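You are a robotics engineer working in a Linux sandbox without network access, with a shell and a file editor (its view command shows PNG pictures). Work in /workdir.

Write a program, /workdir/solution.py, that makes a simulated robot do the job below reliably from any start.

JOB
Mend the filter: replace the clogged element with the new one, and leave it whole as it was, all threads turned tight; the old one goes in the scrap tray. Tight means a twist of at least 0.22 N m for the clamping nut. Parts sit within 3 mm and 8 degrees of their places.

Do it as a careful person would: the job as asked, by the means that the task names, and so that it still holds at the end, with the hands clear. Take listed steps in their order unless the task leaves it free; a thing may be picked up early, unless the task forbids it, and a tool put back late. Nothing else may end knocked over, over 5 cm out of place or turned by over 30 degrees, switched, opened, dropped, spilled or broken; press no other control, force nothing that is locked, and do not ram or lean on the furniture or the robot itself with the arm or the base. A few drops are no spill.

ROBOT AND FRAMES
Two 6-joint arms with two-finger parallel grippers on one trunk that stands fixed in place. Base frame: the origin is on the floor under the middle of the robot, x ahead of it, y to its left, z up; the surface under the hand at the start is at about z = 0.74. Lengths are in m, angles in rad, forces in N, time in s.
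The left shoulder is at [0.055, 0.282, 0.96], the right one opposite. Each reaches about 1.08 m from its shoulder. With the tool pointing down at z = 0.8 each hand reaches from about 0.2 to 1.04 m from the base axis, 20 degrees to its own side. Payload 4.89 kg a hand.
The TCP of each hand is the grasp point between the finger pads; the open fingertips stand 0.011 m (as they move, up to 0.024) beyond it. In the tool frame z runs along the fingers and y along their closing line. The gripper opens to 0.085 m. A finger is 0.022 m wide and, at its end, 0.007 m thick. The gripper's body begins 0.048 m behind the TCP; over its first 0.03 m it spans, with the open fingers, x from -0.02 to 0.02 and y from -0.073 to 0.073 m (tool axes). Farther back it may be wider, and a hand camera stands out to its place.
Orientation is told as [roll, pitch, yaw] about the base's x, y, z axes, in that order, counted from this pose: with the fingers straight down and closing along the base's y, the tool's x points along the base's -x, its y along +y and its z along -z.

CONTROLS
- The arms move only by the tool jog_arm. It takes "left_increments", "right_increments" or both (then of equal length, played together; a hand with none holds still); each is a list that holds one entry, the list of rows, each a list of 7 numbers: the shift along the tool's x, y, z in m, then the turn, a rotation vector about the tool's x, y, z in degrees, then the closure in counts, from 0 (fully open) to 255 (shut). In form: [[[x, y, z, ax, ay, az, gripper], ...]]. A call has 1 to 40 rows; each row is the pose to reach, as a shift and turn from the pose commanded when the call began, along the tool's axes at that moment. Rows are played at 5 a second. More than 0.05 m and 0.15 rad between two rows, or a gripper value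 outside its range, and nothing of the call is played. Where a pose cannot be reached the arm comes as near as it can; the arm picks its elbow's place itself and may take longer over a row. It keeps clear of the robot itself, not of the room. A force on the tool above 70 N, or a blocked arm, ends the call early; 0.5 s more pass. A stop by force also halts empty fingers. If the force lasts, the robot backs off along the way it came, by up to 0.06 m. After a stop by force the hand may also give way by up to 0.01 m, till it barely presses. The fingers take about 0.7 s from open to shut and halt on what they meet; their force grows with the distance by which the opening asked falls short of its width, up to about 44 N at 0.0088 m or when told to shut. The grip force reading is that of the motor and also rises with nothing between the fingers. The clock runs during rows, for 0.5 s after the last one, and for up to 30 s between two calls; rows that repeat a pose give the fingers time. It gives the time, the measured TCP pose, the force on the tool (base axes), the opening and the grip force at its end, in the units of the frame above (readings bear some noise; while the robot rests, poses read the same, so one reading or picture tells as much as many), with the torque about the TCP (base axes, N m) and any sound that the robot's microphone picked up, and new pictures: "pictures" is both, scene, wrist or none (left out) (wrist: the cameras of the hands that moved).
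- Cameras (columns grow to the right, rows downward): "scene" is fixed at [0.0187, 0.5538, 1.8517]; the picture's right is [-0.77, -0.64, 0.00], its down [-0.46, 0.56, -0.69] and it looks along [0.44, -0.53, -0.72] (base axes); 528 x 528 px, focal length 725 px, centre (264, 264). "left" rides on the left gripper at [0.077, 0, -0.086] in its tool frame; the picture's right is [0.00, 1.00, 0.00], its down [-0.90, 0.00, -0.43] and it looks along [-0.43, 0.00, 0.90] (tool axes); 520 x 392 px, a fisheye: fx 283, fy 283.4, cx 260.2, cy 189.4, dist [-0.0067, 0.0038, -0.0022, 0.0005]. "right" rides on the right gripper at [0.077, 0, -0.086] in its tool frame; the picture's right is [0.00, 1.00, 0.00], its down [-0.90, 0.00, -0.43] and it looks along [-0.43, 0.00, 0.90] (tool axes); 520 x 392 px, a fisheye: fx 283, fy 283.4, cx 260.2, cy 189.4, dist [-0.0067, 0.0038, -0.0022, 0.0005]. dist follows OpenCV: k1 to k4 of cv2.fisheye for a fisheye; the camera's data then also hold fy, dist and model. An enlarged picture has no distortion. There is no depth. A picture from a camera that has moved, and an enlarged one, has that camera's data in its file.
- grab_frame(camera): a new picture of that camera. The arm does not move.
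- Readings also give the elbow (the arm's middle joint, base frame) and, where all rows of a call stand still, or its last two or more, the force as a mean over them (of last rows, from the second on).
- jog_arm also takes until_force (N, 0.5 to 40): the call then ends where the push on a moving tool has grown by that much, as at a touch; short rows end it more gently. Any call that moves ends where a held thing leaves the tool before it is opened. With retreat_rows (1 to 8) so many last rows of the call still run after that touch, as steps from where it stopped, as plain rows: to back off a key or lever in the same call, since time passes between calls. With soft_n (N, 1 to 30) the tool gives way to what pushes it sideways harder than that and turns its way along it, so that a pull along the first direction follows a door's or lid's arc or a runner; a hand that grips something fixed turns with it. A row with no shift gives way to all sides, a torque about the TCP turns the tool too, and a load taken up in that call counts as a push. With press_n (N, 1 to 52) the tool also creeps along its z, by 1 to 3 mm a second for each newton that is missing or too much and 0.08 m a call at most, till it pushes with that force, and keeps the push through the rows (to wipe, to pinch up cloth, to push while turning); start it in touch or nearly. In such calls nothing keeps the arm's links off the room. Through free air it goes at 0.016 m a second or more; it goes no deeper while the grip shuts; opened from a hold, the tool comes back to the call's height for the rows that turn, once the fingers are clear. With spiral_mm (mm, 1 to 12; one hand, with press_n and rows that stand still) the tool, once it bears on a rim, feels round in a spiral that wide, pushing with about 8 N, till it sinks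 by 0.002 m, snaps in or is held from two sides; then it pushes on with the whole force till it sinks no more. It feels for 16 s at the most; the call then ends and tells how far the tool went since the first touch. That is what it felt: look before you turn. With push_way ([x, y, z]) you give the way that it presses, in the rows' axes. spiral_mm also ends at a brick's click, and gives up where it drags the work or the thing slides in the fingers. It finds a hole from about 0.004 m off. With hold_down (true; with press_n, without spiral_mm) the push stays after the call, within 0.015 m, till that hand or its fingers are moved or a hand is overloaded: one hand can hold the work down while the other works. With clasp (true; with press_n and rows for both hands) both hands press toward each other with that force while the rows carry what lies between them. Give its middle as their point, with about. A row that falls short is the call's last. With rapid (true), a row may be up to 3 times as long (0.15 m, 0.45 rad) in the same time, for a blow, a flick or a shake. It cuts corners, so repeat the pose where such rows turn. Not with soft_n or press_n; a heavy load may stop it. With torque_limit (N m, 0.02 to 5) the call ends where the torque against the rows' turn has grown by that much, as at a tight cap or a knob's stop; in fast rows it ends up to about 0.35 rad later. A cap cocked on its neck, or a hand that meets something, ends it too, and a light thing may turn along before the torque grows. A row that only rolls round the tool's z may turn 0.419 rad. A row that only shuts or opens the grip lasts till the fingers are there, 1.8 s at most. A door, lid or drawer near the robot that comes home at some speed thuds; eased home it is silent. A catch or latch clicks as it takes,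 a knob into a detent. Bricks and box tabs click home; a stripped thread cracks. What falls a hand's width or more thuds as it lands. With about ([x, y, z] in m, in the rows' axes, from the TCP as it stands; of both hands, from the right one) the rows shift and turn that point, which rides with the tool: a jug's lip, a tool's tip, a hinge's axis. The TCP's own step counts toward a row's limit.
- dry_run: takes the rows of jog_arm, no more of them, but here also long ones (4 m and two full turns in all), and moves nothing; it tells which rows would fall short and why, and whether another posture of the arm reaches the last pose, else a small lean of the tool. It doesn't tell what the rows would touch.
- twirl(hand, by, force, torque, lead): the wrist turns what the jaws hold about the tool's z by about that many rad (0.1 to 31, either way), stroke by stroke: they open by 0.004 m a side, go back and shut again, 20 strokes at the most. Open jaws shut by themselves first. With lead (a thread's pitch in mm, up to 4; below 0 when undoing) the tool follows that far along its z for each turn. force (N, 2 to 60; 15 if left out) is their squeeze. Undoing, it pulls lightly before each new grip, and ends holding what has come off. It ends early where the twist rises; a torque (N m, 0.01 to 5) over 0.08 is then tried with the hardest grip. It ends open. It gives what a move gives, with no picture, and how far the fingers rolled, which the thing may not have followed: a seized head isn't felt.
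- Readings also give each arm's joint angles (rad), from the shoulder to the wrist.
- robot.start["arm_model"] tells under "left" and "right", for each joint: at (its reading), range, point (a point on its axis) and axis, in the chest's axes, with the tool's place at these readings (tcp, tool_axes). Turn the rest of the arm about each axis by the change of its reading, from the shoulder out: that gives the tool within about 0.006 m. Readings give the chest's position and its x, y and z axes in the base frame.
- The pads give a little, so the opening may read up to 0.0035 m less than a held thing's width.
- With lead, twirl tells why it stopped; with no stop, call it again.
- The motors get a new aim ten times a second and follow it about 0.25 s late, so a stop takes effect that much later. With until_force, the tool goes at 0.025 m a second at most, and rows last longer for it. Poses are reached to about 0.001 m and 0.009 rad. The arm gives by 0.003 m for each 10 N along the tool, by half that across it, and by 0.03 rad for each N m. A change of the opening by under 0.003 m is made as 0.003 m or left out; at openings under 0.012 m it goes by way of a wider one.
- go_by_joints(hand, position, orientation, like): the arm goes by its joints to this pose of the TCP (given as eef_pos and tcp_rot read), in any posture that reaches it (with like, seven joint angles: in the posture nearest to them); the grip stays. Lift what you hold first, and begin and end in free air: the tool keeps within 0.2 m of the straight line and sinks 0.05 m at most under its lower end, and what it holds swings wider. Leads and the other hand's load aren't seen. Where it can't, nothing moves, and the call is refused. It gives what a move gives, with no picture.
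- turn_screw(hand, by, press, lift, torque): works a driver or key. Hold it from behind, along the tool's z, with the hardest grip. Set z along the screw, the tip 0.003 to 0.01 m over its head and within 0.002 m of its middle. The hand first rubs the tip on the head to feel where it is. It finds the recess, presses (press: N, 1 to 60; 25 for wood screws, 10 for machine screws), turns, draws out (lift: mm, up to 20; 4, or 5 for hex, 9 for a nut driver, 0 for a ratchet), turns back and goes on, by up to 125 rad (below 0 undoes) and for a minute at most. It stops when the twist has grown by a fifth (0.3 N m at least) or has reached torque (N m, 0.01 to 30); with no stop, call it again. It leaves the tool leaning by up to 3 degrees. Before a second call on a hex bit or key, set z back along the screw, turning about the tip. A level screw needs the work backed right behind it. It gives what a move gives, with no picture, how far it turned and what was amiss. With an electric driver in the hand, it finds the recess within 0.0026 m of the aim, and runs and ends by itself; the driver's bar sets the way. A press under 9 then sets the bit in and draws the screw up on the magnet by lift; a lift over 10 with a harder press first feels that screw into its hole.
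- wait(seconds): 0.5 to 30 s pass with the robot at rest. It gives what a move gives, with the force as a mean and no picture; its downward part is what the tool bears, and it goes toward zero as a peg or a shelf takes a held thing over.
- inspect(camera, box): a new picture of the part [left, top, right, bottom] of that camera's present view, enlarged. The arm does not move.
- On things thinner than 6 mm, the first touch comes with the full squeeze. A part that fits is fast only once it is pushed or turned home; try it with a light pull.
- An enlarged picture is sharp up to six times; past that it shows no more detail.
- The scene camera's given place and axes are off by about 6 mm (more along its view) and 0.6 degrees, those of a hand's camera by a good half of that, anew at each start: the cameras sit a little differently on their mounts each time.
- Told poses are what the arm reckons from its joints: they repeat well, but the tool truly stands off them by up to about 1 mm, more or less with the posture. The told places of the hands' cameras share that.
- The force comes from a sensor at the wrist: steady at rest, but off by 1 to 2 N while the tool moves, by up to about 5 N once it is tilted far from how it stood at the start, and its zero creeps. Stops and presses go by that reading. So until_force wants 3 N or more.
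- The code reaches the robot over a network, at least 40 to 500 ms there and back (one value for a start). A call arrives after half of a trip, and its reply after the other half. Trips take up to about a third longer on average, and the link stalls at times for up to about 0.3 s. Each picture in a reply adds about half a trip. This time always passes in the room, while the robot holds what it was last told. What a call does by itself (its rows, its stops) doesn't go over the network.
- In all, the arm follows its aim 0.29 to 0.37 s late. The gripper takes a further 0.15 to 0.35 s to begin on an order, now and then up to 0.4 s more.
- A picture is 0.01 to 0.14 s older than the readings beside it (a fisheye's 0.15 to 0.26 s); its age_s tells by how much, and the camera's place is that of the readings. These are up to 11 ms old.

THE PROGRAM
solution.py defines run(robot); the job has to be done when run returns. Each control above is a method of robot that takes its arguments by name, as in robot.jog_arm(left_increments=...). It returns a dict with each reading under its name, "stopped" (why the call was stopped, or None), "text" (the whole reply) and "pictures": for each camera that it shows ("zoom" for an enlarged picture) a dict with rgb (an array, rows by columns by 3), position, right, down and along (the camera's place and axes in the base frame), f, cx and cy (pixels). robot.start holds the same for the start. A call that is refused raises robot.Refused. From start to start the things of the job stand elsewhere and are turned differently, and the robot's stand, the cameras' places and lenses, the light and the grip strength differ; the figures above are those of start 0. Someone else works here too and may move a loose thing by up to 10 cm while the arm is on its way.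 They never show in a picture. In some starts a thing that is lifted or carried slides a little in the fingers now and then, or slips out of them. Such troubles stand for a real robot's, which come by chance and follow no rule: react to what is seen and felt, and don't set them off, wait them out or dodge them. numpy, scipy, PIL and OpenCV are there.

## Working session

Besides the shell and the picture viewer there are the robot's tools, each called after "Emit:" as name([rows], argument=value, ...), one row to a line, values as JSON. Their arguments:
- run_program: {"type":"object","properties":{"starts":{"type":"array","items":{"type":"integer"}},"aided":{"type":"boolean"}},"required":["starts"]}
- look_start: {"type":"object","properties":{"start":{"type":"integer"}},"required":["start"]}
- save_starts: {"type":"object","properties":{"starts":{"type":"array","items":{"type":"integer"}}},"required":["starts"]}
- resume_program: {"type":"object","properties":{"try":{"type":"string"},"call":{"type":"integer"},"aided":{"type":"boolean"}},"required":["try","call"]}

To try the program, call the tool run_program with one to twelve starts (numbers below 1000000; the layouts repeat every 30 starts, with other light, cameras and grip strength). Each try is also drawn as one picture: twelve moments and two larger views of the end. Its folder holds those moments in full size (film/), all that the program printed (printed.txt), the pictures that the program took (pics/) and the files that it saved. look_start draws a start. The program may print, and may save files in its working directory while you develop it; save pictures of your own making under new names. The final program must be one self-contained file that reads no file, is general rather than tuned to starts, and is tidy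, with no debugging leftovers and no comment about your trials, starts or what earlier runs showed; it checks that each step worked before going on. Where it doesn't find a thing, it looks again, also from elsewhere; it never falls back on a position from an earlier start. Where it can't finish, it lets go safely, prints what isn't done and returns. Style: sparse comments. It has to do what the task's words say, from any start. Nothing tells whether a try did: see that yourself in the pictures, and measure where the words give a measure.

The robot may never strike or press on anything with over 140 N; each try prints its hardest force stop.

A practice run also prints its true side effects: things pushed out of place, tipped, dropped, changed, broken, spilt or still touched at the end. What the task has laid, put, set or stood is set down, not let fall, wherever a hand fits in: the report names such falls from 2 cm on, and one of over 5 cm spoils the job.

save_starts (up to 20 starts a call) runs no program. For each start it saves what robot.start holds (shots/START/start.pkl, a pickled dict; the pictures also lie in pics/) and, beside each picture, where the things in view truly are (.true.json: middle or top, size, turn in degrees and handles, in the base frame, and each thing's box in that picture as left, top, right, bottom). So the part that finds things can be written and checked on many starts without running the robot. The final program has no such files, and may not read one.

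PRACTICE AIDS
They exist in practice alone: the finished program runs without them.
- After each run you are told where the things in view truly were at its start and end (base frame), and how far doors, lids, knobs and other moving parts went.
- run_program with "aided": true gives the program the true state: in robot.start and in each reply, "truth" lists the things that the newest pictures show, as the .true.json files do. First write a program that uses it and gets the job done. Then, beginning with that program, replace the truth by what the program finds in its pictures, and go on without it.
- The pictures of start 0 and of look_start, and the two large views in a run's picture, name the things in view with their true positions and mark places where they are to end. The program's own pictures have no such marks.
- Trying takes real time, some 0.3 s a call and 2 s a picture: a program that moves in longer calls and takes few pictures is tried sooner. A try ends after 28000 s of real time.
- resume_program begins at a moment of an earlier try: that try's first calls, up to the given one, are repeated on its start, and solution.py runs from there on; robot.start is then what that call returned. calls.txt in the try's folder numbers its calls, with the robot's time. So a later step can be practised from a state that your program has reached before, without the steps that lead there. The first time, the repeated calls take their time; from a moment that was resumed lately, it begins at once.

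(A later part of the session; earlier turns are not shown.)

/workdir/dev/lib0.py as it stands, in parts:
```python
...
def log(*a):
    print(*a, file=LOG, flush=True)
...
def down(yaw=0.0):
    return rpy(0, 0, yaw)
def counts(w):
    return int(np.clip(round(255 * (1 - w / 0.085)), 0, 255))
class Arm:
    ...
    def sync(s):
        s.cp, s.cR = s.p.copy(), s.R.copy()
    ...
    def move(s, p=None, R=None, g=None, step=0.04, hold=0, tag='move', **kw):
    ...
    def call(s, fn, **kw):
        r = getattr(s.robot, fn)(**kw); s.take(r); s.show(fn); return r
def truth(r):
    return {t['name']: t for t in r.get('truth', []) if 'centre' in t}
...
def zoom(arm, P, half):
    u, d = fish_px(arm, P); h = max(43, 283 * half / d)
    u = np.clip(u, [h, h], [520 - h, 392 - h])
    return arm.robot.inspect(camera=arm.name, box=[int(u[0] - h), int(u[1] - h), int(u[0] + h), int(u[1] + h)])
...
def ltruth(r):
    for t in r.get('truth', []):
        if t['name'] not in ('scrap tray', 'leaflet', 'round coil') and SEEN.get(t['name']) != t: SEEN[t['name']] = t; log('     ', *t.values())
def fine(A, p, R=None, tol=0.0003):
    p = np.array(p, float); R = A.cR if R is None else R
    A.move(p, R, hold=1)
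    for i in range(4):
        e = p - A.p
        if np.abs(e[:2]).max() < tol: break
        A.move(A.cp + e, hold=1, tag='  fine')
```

```bash
cd /workdir; d=runs/013_start24; cat $d/log.txt | cut -c1-400; tail -n 1 $d/calls.txt; ls $d/pics | head; ls $d
```

```text
twirl t 576.9 r p [0.5947, 0.0401, 0.9186] e [ 0.  -0.2 -3.6] rot [-0.011, -0.002, -2.088] F [0.0, 0.5, 0.1] T [-0.05, -0.01, -0.02] w 0.0553 ff 0.0  ['fingers rolled: 17.802', 'strokes: 7']
      new element [0.595, 0.041, 0.82] [0.032, 0.032, 0.064] -96.0 0 [0.788, 0.852]
      element retainer [0.595, 0.04, 0.857] [0.032, 0.032, 0.022] -90.0 0 [0.846, 0.868]
      filter cover [0.595, 0.04, 0.829] [0.052, 0.052, 0.094] -91.0 0 [0.782, 0.876]
      sealing washer [0.595, 0.04, 0.88] [0.023, 0.023, 0.009] -89.0 0 [0.876, 0.885]
      clamping nut [0.595, 0.04, 0.901] [0.038, 0.038, 0.025] -41.0 0 [0.889, 0.914]
      clogged element [0.625, -0.2, 0.776] [0.032, 0.032, 0.064] -90.0 0 [0.744, 0.808]
twirl t 644.7 r p [0.595, 0.0407, 0.9174] e [ 0.3  0.4 -4.8] rot [0.002, -0.002, -2.082] F [-0.1, 0.5, -0.3] T [-0.07, -0.04, -0.01] w 0.0555 ff 0.1  ['fingers rolled: 15.708', 'strokes: 6']
      clamping nut [0.595, 0.04, 0.898] [0.038, 0.038, 0.025] 140.0 0 [0.886, 0.911]
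twirl t 709.5 r p [0.5943, 0.0405, 0.9176] e [-0.4  0.2 -4.6] rot [0.002, -0.007, 2.886] F [-0.4, 0.5, -0.3] T [-0.08, -0.07, -0.02] w 0.0555 ff 0.0 the twist at the wrist rose to the torque asked for ['fingers rolled: 7.348', 'strokes: 7', 'stopped: the twist at the wrist rose to the torque asked for']
      clamping nut [0.595, 0.04, 0.897] [0.038, 0.038, 0.025] -133.0 0 [0.885, 0.91]
move t 712.1 r p [0.5943, 0.0405, 0.9178] e [0.  0.  0.2] rot [0.003, -0.007, 2.888] F [-1.2, -0.4, 1.4] T [-0.27, 0.09, -0.03] w 0.0375 ff 31.7  
wait t 713.4 r p [0.5943, 0.0405, 0.9177] e [0.  0.  0.1] rot [0.004, -0.005, 2.892] F [1.7, 2.0, -0.4] T [-0.39, 0.07, 0.16] w 0.0375 ff 31.7  
move t 715.1 r p [0.5942, 0.0405, 0.9177] e [-0.1  0.   0.1] rot [0.003, -0.007, 2.893] F [0.0, 0.2, -0.2] T [-0.37, 0.08, 0.17] w 0.0375 ff 32.0  
move t 716.8 r p [0.5943, 0.0405, 0.9177] e [0.  0.  0.1] rot [0.004, -0.007, 2.892] F [0.5, 1.1, -0.4] T [0.22, -0.22, 0.27] w 0.0375 ff 32.2  
move t 718.5 r p [0.5942, 0.0405, 0.9177] e [-0.1  0.   0.1] rot [0.003, -0.007, 2.885] F [-0.8, -0.6, 0.9] T [-0.3, 0.1, 0.2] w 0.0375 ff 31.8  
move t 720.2 r p [0.5942, 0.0405, 0.9176] e [-0.1  0.   0. ] rot [0.003, -0.007, 2.885] F [-0.5, 0.0, -0.1] T [0.31, -0.2, 0.25] w 0.0375 ff 31.9  
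move t 721.9 r p [0.5942, 0.0405, 0.9176] e [-0.1  0.   0. ] rot [0.002, -0.007, 2.876] F [0.1, 0.3, 0.2] T [-0.3, 0.06, 0.27] w 0.0375 ff 31.9  
move t 723.7 r p [0.5942, 0.0405, 0.9176] e [-0.1  0.   0. ] rot [0.004, -0.007, 2.871] F [-1.8, -1.6, 1.4] T [0.04, 0.05, 0.09] w 0.0375 ff 32.2  
196 723.7 s jog_arm
217_zoom.json
217_zoom.png
220_zoom.json
220_zoom.png
223_zoom.json
223_zoom.png
calls.txt
film
film.png
log.txt
pics
printed.txt
solution.py
```

```bash
cd /workdir; cat > dev/e10.py <<'E'
def run(robot):
    L, R = Arm(robot, 'left'), Arm(robot, 'right')
    c = np.array([0.5952, 0.0402])
    def yaw():
        r = zoom(L, [*c, 0.89], 0.03); log('    yaw', truth(r)['clamping nut']['yaw'])
    def turn(a, **kw):
        return R.move(R=R.cR @ Rot.from_rotvec([0, 0, a]).as_matrix(), **kw)
    R.move([*c, 0.925]); R.move(R=down(1.5)); R.move(R=down(0.0)); fine(R, [*c, 0.9125], down(0), 0.0005)
    R.move(g=255, hold=2)
    for k in range(4):
        turn(-0.02, hold=4)
    turn(-1.2, hold=4); yaw()
    for k in range(22):
        r = turn(0.08, hold=5)
        if k % 3 == 0: yaw()
    yaw()
E
cat dev/lib0.py dev/e10.py > solution.py; sed -n 183,190p runs/013_start24/calls.txt
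```

```text
183 576.9 s twirl
184 577.2 s inspect
185 644.7 s twirl
186 645.0 s inspect
187 709.5 s twirl
188 709.8 s inspect
189 712.1 s jog_arm
190 713.4 s wait
```

Emit:
resume_program(try="runs/013_start24", call=188, aided=true)

```text
start 24: the program ran to its end; ended at 588 s after 42 calls; force stops 0; side effects: none; picture: runs/014_start24/film.png
truly, at the start (base frame, m): new element middle [0.654, 0.193, 0.772], turned -93.0 degrees; filter cover middle [0.595, 0.04, 0.829], turned -90.0 degrees; sealing washer middle [0.595, 0.04, 0.88], turned -90.0 degrees; clamping nut middle [0.595, 0.04, 0.897], turned -90.0 degrees; scrap tray top [0.625, -0.2, 0.744], turned -90.0 degrees; scrap tray middle [0.625, -0.2, 0.757], turned -90.0 degrees; leaflet middle [0.824, 0.032, 0.873], turned -89.0 degrees
truly, at the end (base frame, m): new element middle [0.595, 0.041, 0.82], turned -94.0 degrees; element retainer middle [0.595, 0.04, 0.857], turned -90.0 degrees; filter cover middle [0.483, 0.11, 0.766], turned -20.0 degrees; sealing washer middle [0.461, -0.06, 0.744], turned -89.0 degrees; clamping nut middle [0.461, -0.161, 0.752], turned -100.0 degrees; clogged element middle [0.625, -0.2, 0.776], turned -90.0 degrees; scrap tray top [0.625, -0.2, 0.744], turned -90.0 degrees; leaflet middle [0.824, 0.032, 0.873], turned -89.0 degrees; scrap tray middle [0.625, -0.2, 0.757], turned -90.0 degrees
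```

```bash
cd /workdir; d=runs/014_start24; cat $d/log.txt | sed 's/ p \[[^]]*\] e \[[^]]*\]//' | cut -c1-200
```

```text
move t 516.8 r rot [0.005, 0.005, -0.002] F [-0.7, 0.4, 0.3] T [-0.04, -0.1, -0.01] w 0.0 ff 25.7  
move t 519.9 r rot [0.0, 0.002, 1.501] F [-0.1, 0.5, 0.0] T [-0.05, -0.01, -0.02] w 0.0 ff 26.3  
move t 523.0 r rot [-0.001, 0.002, 0.003] F [-0.2, 0.8, 0.3] T [-0.11, -0.02, -0.01] w 0.0 ff 25.5  
move t 524.3 r rot [0.0, -0.004, 0.005] F [-4.2, -2.6, 22.6] T [-0.13, 0.11, -0.01] w 0.0 ff 25.3  
move t 525.8 r rot [0.0, -0.004, 0.005] F [-4.7, -2.3, 22.9] T [-0.16, 0.06, -0.01] w 0.0 ff 25.8  
move t 527.7 r rot [0.002, -0.007, 0.023] F [-4.5, -1.7, 23.1] T [-0.21, 0.01, -0.03] w 0.0 ff 26.2  
move t 529.6 r rot [0.003, -0.009, 0.041] F [-3.7, -1.7, 23.1] T [-0.19, 0.07, -0.03] w 0.0 ff 25.8  
move t 531.5 r rot [-0.002, -0.008, 0.064] F [-3.8, -1.9, 22.5] T [-0.13, 0.12, -0.05] w 0.0 ff 25.8  
move t 533.5 r rot [0.0, -0.004, 0.082] F [-4.3, -2.7, 22.6] T [-0.11, 0.07, -0.02] w 0.0 ff 26.0  
move t 537.0 r rot [-0.003, -0.003, 1.284] F [-6.4, 2.4, 22.4] T [0.02, 0.12, -0.05] w 0.0 ff 25.8  
    yaw -100.0
move t 539.6 r rot [-0.007, -0.005, 1.209] F [-5.7, 2.8, 22.3] T [-0.03, 0.04, 0.0] w 0.0 ff 26.0  
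    yaw -100.0
move t 542.1 r rot [-0.007, -0.007, 1.127] F [-3.4, 3.1, 21.5] T [0.01, 0.02, 0.0] w 0.0 ff 26.0  
move t 544.2 r rot [-0.003, -0.007, 1.046] F [-2.9, 3.7, 21.8] T [-0.04, 0.05, -0.03] w 0.0 ff 25.8  
move t 546.4 r rot [-0.005, -0.004, 0.962] F [-2.7, 3.0, 21.8] T [-0.01, 0.07, 0.01] w 0.0 ff 25.8  
    yaw -100.0
move t 549.0 r rot [-0.007, -0.002, 0.887] F [-3.3, -0.1, 21.9] T [-0.01, 0.09, 0.02] w 0.0 ff 25.5  
move t 551.1 r rot [-0.005, -0.011, 0.805] F [-0.2, 1.1, 22.3] T [-0.18, 0.02, 0.02] w 0.0 ff 25.6  
move t 553.2 r rot [-0.007, -0.005, 0.726] F [-0.9, 0.6, 21.4] T [-0.07, 0.03, 0.02] w 0.0 ff 25.9  
    yaw -100.0
move t 555.8 r rot [-0.003, -0.012, 0.644] F [-0.6, 0.7, 22.3] T [-0.08, 0.02, 0.01] w 0.0 ff 25.0  
move t 557.9 r rot [-0.007, -0.007, 0.567] F [-0.6, 1.2, 21.5] T [-0.09, 0.06, 0.02] w 0.0 ff 25.7  
move t 560.0 r rot [-0.002, -0.007, 0.484] F [-0.8, 0.5, 21.5] T [-0.12, -0.02, 0.01] w 0.0 ff 25.6  
    yaw -100.0
move t 562.6 r rot [-0.003, -0.012, 0.405] F [-0.7, -2.1, 22.6] T [-0.09, 0.08, 0.02] w 0.0 ff 26.1  
move t 564.7 r rot [0.0, -0.01, 0.328] F [-0.5, -1.8, 22.4] T [-0.19, 0.04, 0.03] w 0.0 ff 26.3  
move t 566.8 r rot [-0.003, -0.012, 0.248] F [-0.8, -1.5, 21.8] T [-0.17, 0.1, 0.02] w 0.0 ff 25.7  
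    yaw -100.0
move t 569.4 r rot [-0.002, -0.009, 0.164] F [-0.9, -2.0, 21.9] T [-0.15, 0.06, 0.02] w 0.0 ff 25.6  
move t 571.5 r rot [0.002, -0.005, 0.089] F [-1.2, -2.6, 21.9] T [-0.09, 0.02, 0.02] w 0.0 ff 25.8  
move t 573.6 r rot [-0.005, -0.009, 0.007] F [-1.6, -4.3, 22.1] T [-0.15, 0.07, 0.02] w 0.0 ff 25.9  
    yaw -100.0
move t 576.2 r rot [-0.003, -0.012, -0.07] F [-1.8, -4.3, 22.8] T [-0.18, 0.07, 0.03] w 0.0 ff 25.5  
move t 578.3 r rot [-0.005, -0.007, -0.155] F [-2.0, -4.8, 22.5] T [-0.17, 0.11, 0.02] w 0.0 ff 25.9  
move t 580.4 r rot [0.0, -0.008, -0.236] F [-1.3, -4.5, 22.1] T [-0.19, 0.06, 0.0] w 0.0 ff 26.2  
    yaw -100.0
move t 583.0 r rot [0.0, -0.011, -0.311] F [-1.7, -4.9, 22.2] T [-0.11, 0.07, 0.03] w 0.0 ff 26.0  
move t 585.2 r rot [-0.004, -0.005, -0.393] F [-2.2, -5.1, 22.5] T [-0.2, 0.06, 0.03] w 0.0 ff 25.8  
move t 587.3 r rot [0.0, -0.01, -0.468] F [-1.8, -4.3, 22.1] T [-0.25, 0.13, 0.03] w 0.0 ff 26.2  
    yaw -100.0
    yaw -100.0
```

```bash
cd /workdir; python3 - <<'E'
s=open('dev/e10.py').read()
s=s.replace("    R.move([*c, 0.925]); R.move(R=down(1.5)); R.move(R=down(0.0)); fine(R, [*c, 0.9125], down(0), 0.0005)\n",
"""    if R.width < 0.03: return
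    R.call('twirl', hand='right', by=17.0, force=30, lead=1.25, torque=0.4); R.sync()
    R.move([*c, 0.914])
    R.call('twirl', hand='right', by=15.0, force=30, lead=1.25, torque=0.4); R.sync()
    R.move([*c, 0.9125])
    R.call('twirl', hand='right', by=6.5, force=30, lead=1.25, torque=0.4); R.sync()
    yaw()
    y = R.last['right_tcp_rot'][2]
    R.move([*c, 0.925], g=counts(0.056)); R.move(R=down(y / 2)); R.move(R=down(0.0)); fine(R, [*c, 0.9125], down(1.5), 0.0005)
""").replace("""    for k in range(4):
        turn(-0.02, hold=4)
    turn(-1.2, hold=4); yaw()
    for k in range(22):
        r = turn(0.08, hold=5)
""","""    turn(1.0, hold=4, torque_limit=0.1); yaw()
    for k in range(24):
        r = turn(0.1, hold=5)
""")
open('dev/e10.py','w').write(s)
E
cat dev/lib0.py dev/e10.py > solution.py
```

```text
(no output)
```

Emit:
resume_program(try="runs/011_start24", call=182, aided=true)

```text
start 24: the program ran to its end; ended at 755 s after 46 calls; force stops 0; side effects: gf knob is still touched; picture: runs/015_start24/film.png
truly, at the start (base frame, m): new element middle [0.654, 0.193, 0.772], turned -93.0 degrees; filter cover middle [0.595, 0.04, 0.829], turned -90.0 degrees; sealing washer middle [0.595, 0.04, 0.88], turned -90.0 degrees; clamping nut middle [0.595, 0.04, 0.897], turned -90.0 degrees; scrap tray top [0.625, -0.2, 0.744], turned -90.0 degrees; scrap tray middle [0.625, -0.2, 0.757], turned -90.0 degrees; leaflet middle [0.824, 0.032, 0.873], turned -89.0 degrees
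truly, at the end (base frame, m): filter cover middle [0.595, 0.04, 0.829], turned -91.0 degrees; sealing washer middle [0.595, 0.04, 0.88], turned -89.0 degrees; clamping nut middle [0.595, 0.04, 0.897], turned -137.0 degrees; clogged element middle [0.625, -0.2, 0.776], turned -90.0 degrees; scrap tray top [0.625, -0.2, 0.744], turned -90.0 degrees; leaflet middle [0.824, 0.032, 0.873], turned -89.0 degrees; scrap tray middle [0.625, -0.2, 0.757], turned -90.0 degrees
```

```bash
cd /workdir; d=runs/015_start24; cat $d/log.txt | sed 's/ p \[[^]]*\] e \[[^]]*\]//; s/ F \[[^]]*\]//' | cut -c1-200
```

```text
twirl t 576.6 r rot [-0.011, -0.002, -1.286] T [0.0, 0.02, -0.01] w 0.0553 ff 0.0  ['fingers rolled: 17.0', 'strokes: 7']
move t 578.3 r rot [-0.011, -0.002, -1.286] T [-0.05, 0.03, -0.01] w 0.0372 ff 0.1  
twirl t 644.5 r rot [-0.009, 0.016, -0.579] T [-0.02, 0.01, -0.01] w 0.0553 ff 0.0  ['fingers rolled: 14.992', 'strokes: 6']
move t 646.2 r rot [-0.009, 0.016, -0.579] T [-0.07, 0.02, -0.02] w 0.0372 ff 0.1  
twirl t 687.6 r rot [0.006, 0.012, 0.565] T [0.01, -0.07, -0.01] w 0.0553 ff 0.1 the twist at the wrist rose to the torque asked for ['fingers rolled: 5.55', 'strokes: 5', 'stopped: the twist at the w
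    yaw -133.0
move t 689.2 r rot [0.006, 0.012, 0.565] T [-0.05, 0.04, -0.01] w 0.0553 ff 0.1  
move t 690.7 r rot [0.0, 0.002, 0.285] T [0.01, 0.0, -0.02] w 0.0553 ff 0.1  
move t 692.2 r rot [0.0, 0.0, 0.002] T [-0.05, -0.1, 0.0] w 0.0553 ff 0.1  
move t 695.5 r rot [0.004, 0.002, 1.501] T [-0.02, 0.0, 0.01] w 0.0553 ff 0.1  
move t 698.1 r rot [0.004, 0.0, 1.497] T [0.08, 0.21, -0.09] w 0.0375 ff 31.6  
move t 699.2 r rot [0.002, 0.0, 1.475] T [-0.04, 0.16, -0.62] w 0.0372 ff 30.4 stopped in row 2 (right hand): the torque grew by the amount asked; the commanded pose is now the measured one ['stopped 
    yaw -131.0
move t 701.7 r rot [0.004, 0.0, 1.403] T [-0.05, -0.42, 0.3] w 0.0372 ff 30.4  
    yaw -131.0
move t 704.3 r rot [0.004, 0.0, 1.3] T [-0.15, -0.14, 0.32] w 0.0375 ff 30.6  
move t 706.4 r rot [0.004, 0.0, 1.203] T [-0.24, -0.36, 0.09] w 0.0375 ff 31.7  
move t 708.5 r rot [0.005, -0.002, 1.096] T [0.06, 0.35, 0.05] w 0.0375 ff 30.7  
    yaw -132.0
move t 711.1 r rot [0.003, -0.002, 1.004] T [0.1, 0.36, 0.19] w 0.0372 ff 30.9  
move t 713.2 r rot [0.0, 0.005, 0.9] T [0.23, 0.36, 0.13] w 0.0375 ff 32.0  
move t 715.3 r rot [0.002, 0.005, 0.799] T [-0.3, -0.25, 0.2] w 0.038 ff 31.7  
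    yaw -133.0
move t 717.9 r rot [0.002, 0.005, 0.693] T [0.24, 0.34, -0.2] w 0.0375 ff 31.3  
move t 720.0 r rot [0.004, 0.005, 0.597] T [0.26, 0.24, 0.1] w 0.0372 ff 30.4  
move t 722.1 r rot [0.004, 0.005, 0.501] T [-0.31, -0.04, 0.24] w 0.0375 ff 31.6  
    yaw -134.0
move t 724.7 r rot [0.003, 0.007, 0.398] T [0.16, 0.02, 0.22] w 0.038 ff 31.2  
move t 726.8 r rot [0.003, 0.003, 0.295] T [0.19, 0.08, -0.08] w 0.0375 ff 30.7  
move t 729.0 r rot [0.002, 0.005, 0.199] T [0.37, 0.09, 0.12] w 0.0372 ff 30.1  
    yaw -134.0
move t 731.5 r rot [0.002, 0.005, 0.101] T [-0.45, -0.04, 0.28] w 0.0375 ff 31.7  
move t 733.6 r rot [0.004, 0.005, 0.0] T [-0.44, 0.02, 0.17] w 0.038 ff 31.6  
move t 735.8 r rot [0.003, 0.005, -0.103] T [-0.39, -0.04, 0.03] w 0.0375 ff 31.2  
    yaw -135.0
move t 738.3 r rot [0.004, 0.007, -0.2] T [-0.4, 0.04, 0.17] w 0.0372 ff 31.2  
move t 740.4 r rot [0.002, 0.007, -0.299] T [0.09, -0.12, 0.38] w 0.0375 ff 31.2  
move t 742.6 r rot [0.0, 0.007, -0.403] T [-0.35, 0.19, 0.11] w 0.038 ff 32.0  
    yaw -136.0
move t 745.1 r rot [0.0, 0.007, -0.505] T [0.27, -0.1, 0.02] w 0.0375 ff 30.9  
move t 747.3 r rot [-0.002, 0.004, -0.6] T [0.2, -0.22, 0.32] w 0.0372 ff 30.5  
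move t 749.4 r rot [-0.004, 0.005, -0.695] T [0.15, -0.33, 0.31] w 0.0375 ff 31.5  
    yaw -136.0
move t 752.1 r rot [-0.002, 0.005, -0.798] T [0.16, -0.19, 0.19] w 0.038 ff 32.4  
move t 754.4 r rot [-0.002, 0.005, -0.906] T [-0.34, 0.33, 0.01] w 0.0375 ff 31.4  
    yaw -137.0
```

```bash
cd /workdir; cat > dev/e11.py <<'E'
def run(robot):
    L, R = Arm(robot, 'left'), Arm(robot, 'right')
    c = np.array(truth(robot.start)['clamping nut']['centre'][:2])
    def yaw():
        r = robot.grab_frame(camera='right'); log('    yaw', truth(r)['clamping nut']['yaw'])
    def turn(a, **kw):
        return R.move(R=R.cR @ Rot.from_rotvec([0, 0, a]).as_matrix(), **kw)
    L.move([0.5, 0.35, 1.12], down())
    R.move([*c, 1.0], down(), g=counts(0.06))
    fine(R, [*c, 0.9125], down(0), 0.0005)
    R.move(g=255, hold=2)
    for k in range(3): turn(-0.1)
    yaw()
    for k in range(16):
        turn(0.08)
        if k % 4 == 3: yaw()
    R.call('wait', seconds=1)
    for k in range(12):
        turn(-0.08)
        if k % 4 == 3: yaw()
E
cat dev/lib0.py dev/e11.py > solution.py
```

```text
(no output)
```

Emit:
run_program(starts=[0], aided=true)

```text
start 0: the program ran to its end; ended at 46 s after 45 calls; force stops 0; side effects: gf knob is still touched; picture: runs/016_start0/film.png
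truly, at the start (base frame, m): new element middle [0.669, 0.113, 0.772], turned 125.0 degrees; filter cover middle [0.595, -0.01, 0.829], turned -90.0 degrees; sealing washer middle [0.595, -0.01, 0.88], turned -90.0 degrees; clamping nut middle [0.595, -0.01, 0.897], turned -90.0 degrees; scrap tray top [0.625, -0.25, 0.744], turned -90.0 degrees; scrap tray middle [0.625, -0.25, 0.757], turned -90.0 degrees
truly, at the end (base frame, m): new element middle [0.669, 0.113, 0.772], turned 125.0 degrees; filter cover middle [0.595, -0.01, 0.829], turned -90.0 degrees; sealing washer middle [0.595, -0.01, 0.88], turned -90.0 degrees; clamping nut middle [0.595, -0.01, 0.897], turned -82.0 degrees; scrap tray top [0.625, -0.25, 0.744], turned -90.0 degrees; leaflet middle [0.865, -0.084, 0.873], turned -86.0 degrees; scrap tray middle [0.625, -0.25, 0.757], turned -90.0 degrees; round coil middle [0.555, 0.579, 0.758], turned -90.0 degrees
```

```bash
cd /workdir; d=runs/016_start0; cat $d/log.txt | sed 's/ p \[[^]]*\] e \[[^]]*\]//; s/ F \[[^]]*\]//' | cut -c1-200
```

```text
move t 1.8 l rot [-0.002, -0.001, 0.002] T [0.09, 0.07, 0.0] w 0.0851 ff 0.1  
move t 4.2 r rot [-0.002, 0.002, 0.0] T [0.12, -0.04, 0.03] w 0.0605 ff 0.1  
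move t 5.8 r rot [0.0, 0.0, 0.0] T [0.05, 0.03, 0.03] w 0.0605 ff 0.0  
  fine t 7.0 r rot [0.0, 0.0, -0.002] T [0.09, 0.02, 0.02] w 0.0605 ff 0.1  
move t 9.2 r rot [0.002, 0.0, 0.0] T [0.08, 0.04, 0.04] w 0.038 ff 43.4  
move t 10.3 r rot [0.002, 0.0, 0.096] T [0.08, 0.01, -0.07] w 0.038 ff 43.3  
move t 11.3 r rot [0.002, 0.0, 0.199] T [0.08, 0.04, -0.02] w 0.038 ff 43.6  
move t 12.3 r rot [0.002, 0.0, 0.301] T [0.04, 0.1, -0.01] w 0.038 ff 42.7  
    yaw -73.0
move t 13.6 r rot [0.002, 0.0, 0.223] T [0.17, 0.0, 0.07] w 0.038 ff 43.1  
move t 14.6 r rot [0.002, 0.0, 0.145] T [0.13, -0.06, 0.09] w 0.038 ff 43.6  
move t 15.7 r rot [0.002, 0.0, 0.065] T [0.13, 0.02, 0.11] w 0.038 ff 43.7  
move t 16.7 r rot [0.002, 0.0, -0.012] T [0.11, 0.05, 0.15] w 0.038 ff 43.5  
    yaw -91.0
move t 18.0 r rot [0.002, 0.0, -0.093] T [0.19, 0.02, 0.2] w 0.038 ff 43.4  
move t 19.0 r rot [0.002, 0.0, -0.173] T [0.08, 0.03, 0.24] w 0.038 ff 43.5  
move t 20.0 r rot [0.002, 0.0, -0.25] T [-0.16, 0.1, 0.3] w 0.038 ff 43.8  
move t 21.1 r rot [0.0, 0.0, -0.325] T [-0.06, -0.02, 0.42] w 0.038 ff 43.7  
    yaw -108.0
move t 22.4 r rot [0.0, 0.0, -0.401] T [0.17, 0.0, 0.52] w 0.038 ff 43.6  
move t 23.4 r rot [0.0, 0.0, -0.482] T [0.06, -0.01, 0.45] w 0.0376 ff 42.7  
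move t 24.4 r rot [0.0, 0.002, -0.567] T [0.05, 0.08, 0.37] w 0.0373 ff 41.6  
move t 25.4 r rot [0.0, 0.001, -0.639] T [0.07, -0.03, 0.57] w 0.0373 ff 41.5  
    yaw -115.0
move t 26.8 r rot [0.0, 0.002, -0.717] T [0.14, -0.06, 0.65] w 0.0373 ff 41.2  
move t 27.8 r rot [0.0, 0.002, -0.792] T [0.2, -0.18, 0.7] w 0.0376 ff 41.2  
move t 28.8 r rot [0.0, 0.003, -0.874] T [0.17, -0.03, 0.81] w 0.0376 ff 41.6  
move t 30.7 r rot [-0.002, 0.004, -0.969] T [0.38, -0.22, 0.34] w 0.0376 ff 42.5  
    yaw -125.0
wait t 32.7 r rot [-0.002, 0.004, -0.974] T [0.32, -0.35, 0.19] w 0.0376 ff 43.1  
move t 33.7 r rot [0.0, 0.004, -0.914] T [0.11, 0.08, -0.38] w 0.0376 ff 42.0  
move t 34.7 r rot [0.0, 0.004, -0.836] T [0.08, -0.01, -0.42] w 0.0373 ff 41.2  
move t 35.7 r rot [0.0, 0.004, -0.759] T [0.14, 0.04, -0.66] w 0.0373 ff 41.9  
move t 36.8 r rot [0.0, 0.003, -0.677] T [0.03, -0.15, -0.48] w 0.0373 ff 41.8  
    yaw -119.0
move t 38.1 r rot [-0.002, 0.003, -0.594] T [0.46, -0.28, -0.33] w 0.0373 ff 41.7  
move t 39.1 r rot [0.0, 0.004, -0.511] T [0.14, 0.17, -0.35] w 0.0373 ff 41.7  
move t 40.1 r rot [0.0, 0.004, -0.426] T [0.4, -0.17, -0.23] w 0.0373 ff 41.7  
move t 41.1 r rot [0.0, 0.004, -0.346] T [0.46, -0.11, -0.19] w 0.0373 ff 41.4  
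    yaw -100.0
move t 42.5 r rot [0.0, 0.003, -0.263] T [0.41, 0.04, -0.13] w 0.0373 ff 41.6  
move t 43.5 r rot [0.0, 0.004, -0.185] T [0.36, 0.07, -0.11] w 0.0373 ff 41.7  
move t 44.5 r rot [0.0, 0.003, -0.101] T [0.04, -0.02, -0.05] w 0.0373 ff 41.6  
move t 45.5 r rot [0.0, 0.004, -0.023] T [0.0, -0.05, 0.0] w 0.0373 ff 41.2  
    yaw -82.0
```

```bash
cd /workdir; cat >> dev/lib0.py <<'E'
DATA = []
def keep(tag, arm, r, pic='zoom', **more):
    p = dict(r['pictures'][pic])
    DATA.append(dict(tag=tag, hand=arm.name, pic=p, p=arm.p.copy(), R=arm.R.copy(), width=arm.width, truth=truth(r), **more))
    pickle.dump(DATA, open('data.pkl', 'wb'))
    ltruth(r)
    return r
E
cat > dev/e12.py <<'E'
def run(robot):
    L, R = Arm(robot, 'left'), Arm(robot, 'right')
    T = truth(robot.start)
    c = np.array(T['clamping nut']['centre'][:2])
    L.move([0.5, 0.38, 1.1], down())
    for A in (R, L):
        keep('survey', A, A.move([c[0] - 0.06, c[1] + (0.1 if A is L else -0.1), 1.08], down(), hold=2, pictures='wrist'), A.name)
        for yaw in (0, 1.7, -1.7):
            if yaw < 0: A.move(R=down(0))
            A.move([*c, 0.945], down(yaw), hold=2)
            keep('cal', A, A.robot.inspect(camera=A.name, box=[160, 76, 360, 276]))
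        A.move([*c, 1.0], down())
        if A is R: R.move([0.5, -0.35, 1.1])
    A = L
    e = np.array(truth(robot.grab_frame(camera='left'))['new element']['centre'][:2])
    for k in range(3):
        A.move([*e, 1.0], down(), g=counts(0.06))
        A.move([*e, 0.86], hold=2)
        r = keep('hover', A, zoom(A, [*e, 0.785], 0.05))
        if 'new element' not in truth(r): r = robot.grab_frame(camera='left')
        e2 = np.array(truth(r)['new element']['centre'][:2])
        if np.linalg.norm(e2 - e) < 0.002: break
        e = e2
    A.move([*e, 0.814], hold=1, until_force=8)
    A.move(g=255, hold=2)
    r = keep('held', A, zoom(A, A.p - [0, 0, 0.025], 0.036))
    if A.width < 0.02: return
    for k in range(8):
        xy = np.array([0.45, 0.2]) + [0, 0.15 * (k % 2)]
        for p, st in (([*A.cp[:2], 0.99], 0.02), ([*xy, 0.99], 0.04), ([*xy, 0.83], 0.04)):
            r = A.move(p, step=st)
            if r['stopped'] or A.width < 0.02:
                A.call('wait', seconds=2)
                keep('drop', A, A.move([*A.cp[:2], 1.05], g=0, hold=2, pictures='wrist'), A.name)
                return
        keep('held', A, zoom(A, A.p - [0, 0, 0.025], 0.036))
    A.move([*xy, 0.80], step=0.002, until_force=4)
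    A.move(g=counts(0.06), hold=1)
    A.move([*xy, 0.9])
E
cat dev/lib0.py dev/e12.py > solution.py
```

```text
(no output)
```

Emit:
run_program(starts=[1,2,3,5,6,9,13,15,20,23,24,29], aided=true)

```text
start 1: the program ran to its end; ended at 101 s after 62 calls; force stops 0; side effects: none; picture: runs/017_start1/film.png
truly, at the start (base frame, m): new element middle [0.523, 0.095, 0.772], turned 150.0 degrees; filter cover middle [0.595, 0.04, 0.829], turned -90.0 degrees; sealing washer middle [0.595, 0.04, 0.88], turned -90.0 degrees; clamping nut middle [0.595, 0.04, 0.897], turned -90.0 degrees; scrap tray top [0.625, -0.2, 0.744], turned -90.0 degrees; leaflet middle [0.779, 0.124, 0.873], turned -83.0 degrees; scrap tray middle [0.625, -0.2, 0.757], turned -90.0 degrees
truly, at the end (base frame, m): new element middle [0.45, 0.35, 0.772], turned 150.0 degrees; filter cover middle [0.595, 0.04, 0.829], turned -90.0 degrees; sealing washer middle [0.595, 0.04, 0.88], turned -90.0 degrees; clamping nut middle [0.595, 0.04, 0.897], turned -90.0 degrees; scrap tray top [0.625, -0.2, 0.744], turned -90.0 degrees; round coil middle [0.555, 0.629, 0.758], turned -90.0 degrees; leaflet middle [0.779, 0.124, 0.873], turned -83.0 degrees; scrap tray middle [0.625, -0.2, 0.757], turned -90.0 degrees

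start 2: the program ran to its end; ended at 110 s after 62 calls; force stops 0; side effects: none; picture: runs/017_start2/film.png
truly, at the start (base frame, m): new element middle [0.677, 0.203, 0.772], turned 61.0 degrees; filter cover middle [0.645, 0.04, 0.829], turned -90.0 degrees; sealing washer middle [0.645, 0.04, 0.88], turned -90.0 degrees; clamping nut middle [0.645, 0.04, 0.897], turned -90.0 degrees; scrap tray top [0.675, -0.2, 0.744], turned -90.0 degrees; scrap tray middle [0.675, -0.2, 0.757], turned -90.0 degrees
truly, at the end (base frame, m): new element middle [0.451, 0.35, 0.772], turned 62.0 degrees; filter cover middle [0.645, 0.04, 0.829], turned -90.0 degrees; sealing washer middle [0.645, 0.04, 0.88], turned -90.0 degrees; clamping nut middle [0.645, 0.04, 0.897], turned -90.0 degrees; scrap tray top [0.675, -0.2, 0.744], turned -90.0 degrees; round coil middle [0.605, 0.629, 0.758], turned -90.0 degrees; scrap tray middle [0.675, -0.2, 0.757], turned -90.0 degrees

start 3: the program ran to its end; ended at 116 s after 62 calls; force stops 0; side effects: none; picture: runs/017_start3/film.png
truly, at the start (base frame, m): new element middle [0.631, 0.174, 0.772], turned -177.0 degrees; filter cover middle [0.695, 0.04, 0.829], turned -90.0 degrees; clamping nut middle [0.695, 0.04, 0.897], turned -90.0 degrees; scrap tray top [0.725, -0.2, 0.744], turned -90.0 degrees
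truly, at the end (base frame, m): new element middle [0.451, 0.35, 0.772], turned -177.0 degrees; filter cover middle [0.695, 0.04, 0.829], turned -90.0 degrees; sealing washer middle [0.695, 0.04, 0.88], turned -90.0 degrees; clamping nut middle [0.695, 0.04, 0.897], turned -90.0 degrees; scrap tray top [0.725, -0.2, 0.744], turned -90.0 degrees; round coil middle [0.655, 0.629, 0.758], turned -90.0 degrees; scrap tray middle [0.725, -0.2, 0.757], turned -90.0 degrees

start 5: the program ran to its end; ended at 124 s after 62 calls; force stops 0; side effects: none; picture: runs/017_start5/film.png
truly, at the start (base frame, m): new element middle [0.608, 0.128, 0.772], turned 128.0 degrees; filter cover middle [0.645, -0.01, 0.829], turned -90.0 degrees; sealing washer middle [0.645, -0.01, 0.88], turned -90.0 degrees; clamping nut middle [0.645, -0.01, 0.897], turned -90.0 degrees; scrap tray top [0.675, -0.25, 0.744], turned -90.0 degrees; scrap tray middle [0.675, -0.25, 0.757], turned -90.0 degrees
truly, at the end (base frame, m): new element middle [0.45, 0.35, 0.772], turned 128.0 degrees; filter cover middle [0.645, -0.01, 0.829], turned -90.0 degrees; sealing washer middle [0.645, -0.01, 0.88], turned -90.0 degrees; clamping nut middle [0.645, -0.01, 0.897], turned -90.0 degrees; scrap tray top [0.675, -0.25, 0.744], turned -90.0 degrees; round coil middle [0.605, 0.579, 0.758], turned -90.0 degrees; scrap tray middle [0.675, -0.25, 0.757], turned -90.0 degrees

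start 6: the program ran to its end; ended at 108 s after 62 calls; force stops 0; side effects: none; picture: runs/017_start6/film.png
truly, at the start (base frame, m): new element middle [0.774, 0.294, 0.772], turned -109.0 degrees; filter cover middle [0.695, 0.04, 0.829], turned -90.0 degrees; sealing washer middle [0.695, 0.04, 0.88], turned -90.0 degrees; clamping nut middle [0.695, 0.04, 0.897], turned -90.0 degrees; scrap tray top [0.725, -0.2, 0.744], turned -90.0 degrees; scrap tray middle [0.725, -0.2, 0.757], turned -90.0 degrees
truly, at the end (base frame, m): new element middle [0.45, 0.35, 0.772], turned -109.0 degrees; filter cover middle [0.695, 0.04, 0.829], turned -90.0 degrees; sealing washer middle [0.695, 0.04, 0.88], turned -90.0 degrees; clamping nut middle [0.695, 0.04, 0.897], turned -90.0 degrees; scrap tray top [0.725, -0.2, 0.744], turned -90.0 degrees; round coil middle [0.655, 0.629, 0.758], turned -90.0 degrees; scrap tray middle [0.725, -0.2, 0.757], turned -90.0 degrees

start 9: the program ran to its end; ended at 102 s after 62 calls; force stops 0; side effects: none; picture: runs/017_start9/film.png
truly, at the start (base frame, m): new element middle [0.492, 0.047, 0.772], turned -67.0 degrees; filter cover middle [0.595, -0.06, 0.829], turned -90.0 degrees; sealing washer middle [0.595, -0.06, 0.88], turned -90.0 degrees; clamping nut middle [0.595, -0.06, 0.897], turned -90.0 degrees; scrap tray top [0.625, -0.3, 0.744], turned -90.0 degrees; scrap tray middle [0.625, -0.3, 0.757], turned -90.0 degrees
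truly, at the end (base frame, m): new element middle [0.45, 0.35, 0.772], turned -68.0 degrees; filter cover middle [0.595, -0.06, 0.829], turned -90.0 degrees; sealing washer middle [0.595, -0.06, 0.88], turned -90.0 degrees; clamping nut middle [0.595, -0.06, 0.897], turned -90.0 degrees; scrap tray top [0.625, -0.3, 0.744], turned -90.0 degrees; round coil middle [0.555, 0.529, 0.758], turned -90.0 degrees; scrap tray middle [0.625, -0.3, 0.757], turned -90.0 degrees

start 13: the program ran to its end; ended at 107 s after 62 calls; force stops 0; side effects: none; picture: runs/017_start13/film.png
truly, at the start (base frame, m): new element middle [0.507, 0.002, 0.772], turned 17.0 degrees; filter cover middle [0.595, 0.04, 0.829], turned -90.0 degrees; sealing washer middle [0.595, 0.04, 0.88], turned -90.0 degrees; clamping nut middle [0.595, 0.04, 0.897], turned -90.0 degrees; scrap tray top [0.625, -0.2, 0.744], turned -90.0 degrees; scrap tray middle [0.625, -0.2, 0.757], turned -90.0 degrees
truly, at the end (base frame, m): new element middle [0.45, 0.35, 0.772], turned 17.0 degrees; filter cover middle [0.595, 0.04, 0.829], turned -90.0 degrees; sealing washer middle [0.595, 0.04, 0.88], turned -90.0 degrees; clamping nut middle [0.595, 0.04, 0.897], turned -90.0 degrees; scrap tray top [0.625, -0.2, 0.744], turned -90.0 degrees; round coil middle [0.555, 0.629, 0.758], turned -90.0 degrees; scrap tray middle [0.625, -0.2, 0.757], turned -90.0 degrees

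start 15: the program ran to its end; ended at 59 s after 30 calls; force stops 0; side effects: none; picture: runs/017_start15/film.png
truly, at the start (base frame, m): new element middle [0.664, 0.144, 0.772], turned -52.0 degrees; filter cover middle [0.595, 0.04, 0.829], turned -90.0 degrees; sealing washer middle [0.595, 0.04, 0.88], turned -90.0 degrees; clamping nut middle [0.595, 0.04, 0.897], turned -90.0 degrees; scrap tray top [0.625, -0.2, 0.744], turned -90.0 degrees; scrap tray middle [0.625, -0.2, 0.757], turned -90.0 degrees
truly, at the end (base frame, m): new element middle [0.664, 0.144, 0.772], turned -52.0 degrees; filter cover middle [0.595, 0.04, 0.829], turned -90.0 degrees; sealing washer middle [0.595, 0.04, 0.88], turned -90.0 degrees; clamping nut middle [0.595, 0.04, 0.897], turned -90.0 degrees; scrap tray top [0.625, -0.2, 0.744], turned -90.0 degrees; leaflet middle [0.827, -0.018, 0.873], turned -88.0 degrees; scrap tray middle [0.625, -0.2, 0.757], turned -90.0 degrees

start 20: the program ran to its end; ended at 111 s after 62 calls; force stops 0; side effects: none; picture: runs/017_start20/film.png
truly, at the start (base frame, m): new element middle [0.674, 0.13, 0.772], turned 91.0 degrees; filter cover middle [0.595, 0.04, 0.829], turned -90.0 degrees; sealing washer middle [0.595, 0.04, 0.88], turned -90.0 degrees; clamping nut middle [0.595, 0.04, 0.897], turned -90.0 degrees; scrap tray top [0.625, -0.2, 0.744], turned -90.0 degrees; scrap tray middle [0.625, -0.2, 0.757], turned -90.0 degrees; leaflet middle [0.817, 0.131, 0.873], turned -93.0 degrees
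truly, at the end (base frame, m): new element middle [0.45, 0.35, 0.772], turned 91.0 degrees; filter cover middle [0.595, 0.04, 0.829], turned -90.0 degrees; sealing washer middle [0.595, 0.04, 0.88], turned -90.0 degrees; clamping nut middle [0.595, 0.04, 0.897], turned -90.0 degrees; scrap tray top [0.625, -0.2, 0.744], turned -90.0 degrees; round coil middle [0.555, 0.629, 0.758], turned -90.0 degrees; scrap tray middle [0.625, -0.2, 0.757], turned -90.0 degrees; leaflet middle [0.817, 0.131, 0.873], turned -93.0 degrees

start 23: the program ran to its end; ended at 110 s after 62 calls; force stops 0; side effects: none; picture: runs/017_start23/film.png
truly, at the start (base frame, m): new element middle [0.853, 0.172, 0.772], turned 141.0 degrees; filter cover middle [0.745, -0.01, 0.829], turned -90.0 degrees; sealing washer middle [0.745, -0.01, 0.88], turned -90.0 degrees; clamping nut middle [0.745, -0.01, 0.897], turned -90.0 degrees; scrap tray top [0.775, -0.25, 0.744], turned -90.0 degrees; scrap tray middle [0.775, -0.25, 0.757], turned -90.0 degrees
truly, at the end (base frame, m): new element middle [0.451, 0.35, 0.772], turned 141.0 degrees; filter cover middle [0.745, -0.01, 0.829], turned -90.0 degrees; sealing washer middle [0.745, -0.01, 0.88], turned -90.0 degrees; clamping nut middle [0.745, -0.01, 0.897], turned -90.0 degrees; scrap tray top [0.775, -0.25, 0.744], turned -90.0 degrees; round coil middle [0.705, 0.579, 0.758], turned -90.0 degrees

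start 24: the program ran to its end; ended at 119 s after 62 calls; force stops 0; side effects: none; picture: runs/017_start24/film.png
truly, at the start (base frame, m): new element middle [0.654, 0.193, 0.772], turned -93.0 degrees; filter cover middle [0.595, 0.04, 0.829], turned -90.0 degrees; sealing washer middle [0.595, 0.04, 0.88], turned -90.0 degrees; clamping nut middle [0.595, 0.04, 0.897], turned -90.0 degrees; scrap tray top [0.625, -0.2, 0.744], turned -90.0 degrees; scrap tray middle [0.625, -0.2, 0.757], turned -90.0 degrees; leaflet middle [0.824, 0.032, 0.873], turned -89.0 degrees
truly, at the end (base frame, m): new element middle [0.451, 0.35, 0.772], turned -94.0 degrees; filter cover middle [0.595, 0.04, 0.829], turned -90.0 degrees; sealing washer middle [0.595, 0.04, 0.88], turned -90.0 degrees; clamping nut middle [0.595, 0.04, 0.897], turned -90.0 degrees; scrap tray top [0.625, -0.2, 0.744], turned -90.0 degrees; round coil middle [0.555, 0.629, 0.758], turned -90.0 degrees; scrap tray middle [0.625, -0.2, 0.757], turned -90.0 degrees

start 29: the program ran to its end; ended at 105 s after 62 calls; force stops 0; side effects: none; picture: runs/017_start29/film.png
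truly, at the start (base frame, m): new element middle [0.655, 0.182, 0.772], turned -55.0 degrees; filter cover middle [0.595, 0.04, 0.829], turned -90.0 degrees; sealing washer middle [0.595, 0.04, 0.88], turned -90.0 degrees; clamping nut middle [0.595, 0.04, 0.897], turned -90.0 degrees; scrap tray top [0.625, -0.2, 0.744], turned -90.0 degrees; scrap tray middle [0.625, -0.2, 0.757], turned -90.0 degrees; leaflet middle [0.828, -0.011, 0.873], turned -82.0 degrees
truly, at the end (base frame, m): new element middle [0.451, 0.351, 0.772], turned -55.0 degrees; filter cover middle [0.595, 0.04, 0.829], turned -90.0 degrees; sealing washer middle [0.595, 0.04, 0.88], turned -90.0 degrees; clamping nut middle [0.595, 0.04, 0.897], turned -90.0 degrees; scrap tray top [0.625, -0.2, 0.744], turned -90.0 degrees; round coil middle [0.555, 0.629, 0.758], turned -90.0 degrees; scrap tray middle [0.625, -0.2, 0.757], turned -90.0 degrees
```

```bash
cd /workdir; for s in 1 2 3 5 6 9 13 15 20 23 24 29; do echo "start $s: $(grep -o 'ff [0-9.]*' runs/017_start$s/log.txt | sort -k2 -n | tail -1) $(grep 'new element' runs/017_start$s/log.txt | sed 's/.*new element//; s/\[0.032, 0.032, 0.064\]//; s/ \[0.[0-9]*, 0.[0-9]*\]$//' | uniq | awk '{printf "%s %s %s t%s | ", $1,$2,$3,$5}' | cut -c1-260)"; done; tail -n 12 runs/017_start15/log.txt | cut -c1-330
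```

```text
start 1: ff 40.3 [0.523, 0.095, 0.772] t0 | [0.45, 0.2, 0.788] t0 | [0.45, 0.35, 0.787] t0 | [0.45, 0.2, 0.787] t0 | [0.45, 0.35, 0.787] t0 | [0.45, 0.2, 0.788] t0 | [0.45, 0.35, 0.787] t0 | [0.45, 0.2, 0.787] t0 | [0.45, 0.35, 0.788] t0 | 
start 2: ff 38.2 [0.677, 0.203, 0.772] t0 | [0.45, 0.2, 0.788] t0 | [0.45, 0.35, 0.788] t0 | [0.45, 0.199, 0.788] t0 | [0.451, 0.35, 0.787] t0 | [0.45, 0.199, 0.788] t0 | [0.45, 0.35, 0.788] t0 | [0.451, 0.2, 0.788] t0 | [0.451, 0.35, 0.788] t0 | 
start 3: ff 32.4 [0.631, 0.174, 0.772] t0 | [0.45, 0.2, 0.788] t0 | [0.45, 0.351, 0.788] t0 | [0.45, 0.2, 0.788] t0 | [0.45, 0.351, 0.788] t0 | [0.45, 0.2, 0.787] t0 | [0.45, 0.35, 0.787] t0 | [0.45, 0.2, 0.788] t0 | [0.45, 0.35, 0.787] t0 | 
start 5: ff 44.3 [0.608, 0.128, 0.772] t0 | [0.608, 0.129, 0.772] t0 | [0.45, 0.201, 0.788] t0 | [0.449, 0.35, 0.788] t0 | [0.449, 0.2, 0.787] t0 | [0.45, 0.351, 0.787] t0 | [0.45, 0.201, 0.788] t0 | [0.45, 0.35, 0.787] t0 | [0.45, 0.201, 0.787] t0 | [0.45, 0.35, 0.787] t0 | 
start 6: ff 30.2 [0.774, 0.294, 0.772] t0 | [0.774, 0.293, 0.772] t0 | [0.45, 0.2, 0.788] t0 | [0.45, 0.35, 0.788] t0 | [0.45, 0.2, 0.787] t0 | [0.451, 0.35, 0.788] t0 | [0.45, 0.2, 0.787] t0 | [0.45, 0.35, 0.788] t0 | [0.45, 0.2, 0.788] t0 | [0.45, 0.349, 0.788] t0 | 
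start 9: ff 43.3 [0.492, 0.047, 0.772] t0 | [0.492, 0.047, 0.772] t0 | [0.451, 0.2, 0.788] t0 | [0.45, 0.35, 0.788] t0 | [0.45, 0.2, 0.788] t0 | [0.45, 0.35, 0.788] t0 | [0.45, 0.2, 0.788] t0 | [0.45, 0.35, 0.788] t0 | [0.451, 0.2, 0.788] t0 | [0.45, 0.35, 0.788] t0 | 
start 13: ff 33.4 [0.507, 0.002, 0.772] t0 | [0.507, 0.003, 0.772] t0 | [0.45, 0.2, 0.788] t0 | [0.45, 0.35, 0.788] t0 | [0.45, 0.2, 0.788] t0 | [0.45, 0.35, 0.788] t0 | [0.45, 0.2, 0.788] t0 | [0.45, 0.35, 0.788] t0 | [0.45, 0.2, 0.788] t0 | [0.449, 0.35, 0.788] t0 | 
start 15: ff 33.3 [0.664, 0.144, 0.772] t0 | 
start 20: ff 34.5 [0.674, 0.13, 0.772] t0 | [0.45, 0.2, 0.788] t0 | [0.45, 0.35, 0.788] t0 | [0.45, 0.2, 0.788] t0 | [0.449, 0.35, 0.788] t0 | [0.45, 0.2, 0.788] t0 | [0.449, 0.35, 0.788] t0 | [0.45, 0.2, 0.788] t0 | [0.449, 0.35, 0.788] t0 | 
start 23: ff 32.5 [0.853, 0.172, 0.772] t0 | [0.45, 0.2, 0.788] t0 | [0.45, 0.35, 0.788] t0 | [0.451, 0.2, 0.788] t0 | [0.45, 0.35, 0.788] t0 | [0.45, 0.2, 0.788] t0 | [0.45, 0.35, 0.788] t0 | [0.45, 0.2, 0.788] t0 | [0.451, 0.35, 0.788] t0 | 
start 24: ff 32.5 [0.654, 0.193, 0.772] t0 | [0.654, 0.193, 0.772] t0 | [0.45, 0.2, 0.788] t0 | [0.45, 0.35, 0.788] t0 | [0.45, 0.2, 0.788] t0 | [0.45, 0.35, 0.788] t0 | [0.45, 0.2, 0.787] t0 | [0.451, 0.35, 0.788] t0 | [0.45, 0.2, 0.788] t0 | [0.45, 0.35, 0.788] t0 | 
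start 29: ff 41.6 [0.655, 0.182, 0.772] t0 | [0.45, 0.201, 0.788] t0 | [0.45, 0.35, 0.788] t0 | [0.45, 0.201, 0.788] t0 | [0.451, 0.351, 0.788] t0 | [0.451, 0.2, 0.788] t0 | [0.45, 0.35, 0.788] t0 | [0.45, 0.201, 0.788] t0 | [0.45, 0.35, 0.788] t0 | 
move t 28.7 l p [0.5947, 0.0396, 0.945] e [-0.3 -0.4  0. ] rot [0.0, -0.002, -0.002] F [0.1, 0.5, 0.3] T [-0.08, 0.03, 0.02] w 0.0851 ff 0.0  
move t 32.7 l p [0.5946, 0.0397, 0.9451] e [-0.4 -0.3  0.1] rot [0.0, 0.0, 1.7] F [0.2, 0.5, -0.1] T [-0.08, 0.04, 0.01] w 0.0851 ff 0.0  
move t 36.3 l p [0.5944, 0.0396, 0.945] e [-0.6 -0.4  0. ] rot [0.0, -0.002, 0.0] F [-0.1, 0.0, 0.3] T [-0.01, 0.0, 0.0] w 0.0851 ff 0.1  
move t 40.1 l p [0.5943, 0.0395, 0.9449] e [-0.7 -0.5 -0.1] rot [0.0, -0.002, -1.698] F [-0.3, 1.0, -0.5] T [-0.14, -0.05, 0.01] w 0.0851 ff 0.0  
move t 43.7 l p [0.5948, 0.0399, 1.0006] e [-0.2 -0.1  0.6] rot [0.002, -0.004, -0.004] F [-0.1, 0.5, -0.8] T [-0.07, -0.01, 0.01] w 0.0851 ff 0.0  
move t 45.4 l p [0.6639, 0.1441, 0.9999] e [-0.1  0.1 -0.1] rot [0.0, -0.002, -0.004] F [0.1, -0.1, -0.8] T [0.02, 0.01, 0.01] w 0.0605 ff 0.0  
move t 47.4 l p [0.664, 0.1442, 0.8597] e [ 0.   0.2 -0.3] rot [0.002, -0.004, -0.004] F [-0.2, 0.6, 0.0] T [-0.08, -0.02, 0.01] w 0.0605 ff 0.1  
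move t 50.4 l p [0.6638, 0.144, 0.8143] e [-0.2  0.   0.3] rot [0.002, -0.004, -0.004] F [0.7, 0.2, 0.3] T [-0.05, 0.1, 0.01] w 0.0605 ff 0.0  
move t 52.4 l p [0.6639, 0.144, 0.8144] e [-0.1  0.   0.4] rot [0.002, -0.004, -0.004] F [0.1, 0.4, 0.4] T [-0.05, 0.05, 0.01] w 0.0315 ff 33.3  
move t 54.6 l p [0.6636, 0.1439, 0.9465] e [ -0.4  -0.1 -43.5] rot [0.002, -0.005, -0.004] F [-0.3, -0.1, -0.7] T [0.01, -0.03, 0.0] w 0.0 ff 24.7 stopped in row 7 (left hand): the held thing left the tool; the commanded pose is now the measured one ['stopped in row 7 (left hand): the held thing left the tool; the commanded pose
wait t 57.2 l p [0.6637, 0.1439, 0.9465] e [0.1 0.  0. ] rot [0.002, -0.004, -0.004] F [-0.2, -0.2, -1.0] T [0.03, -0.01, 0.0] w 0.0 ff 25.1  
move t 59.0 l p [0.6636, 0.1438, 1.0499] e [ 0.  -0.1 -0.1] rot [0.0, -0.007, -0.003] F [0.6, -0.2, -0.5] T [0.04, 0.11, 0.0] w 0.0851 ff 0.1  
```

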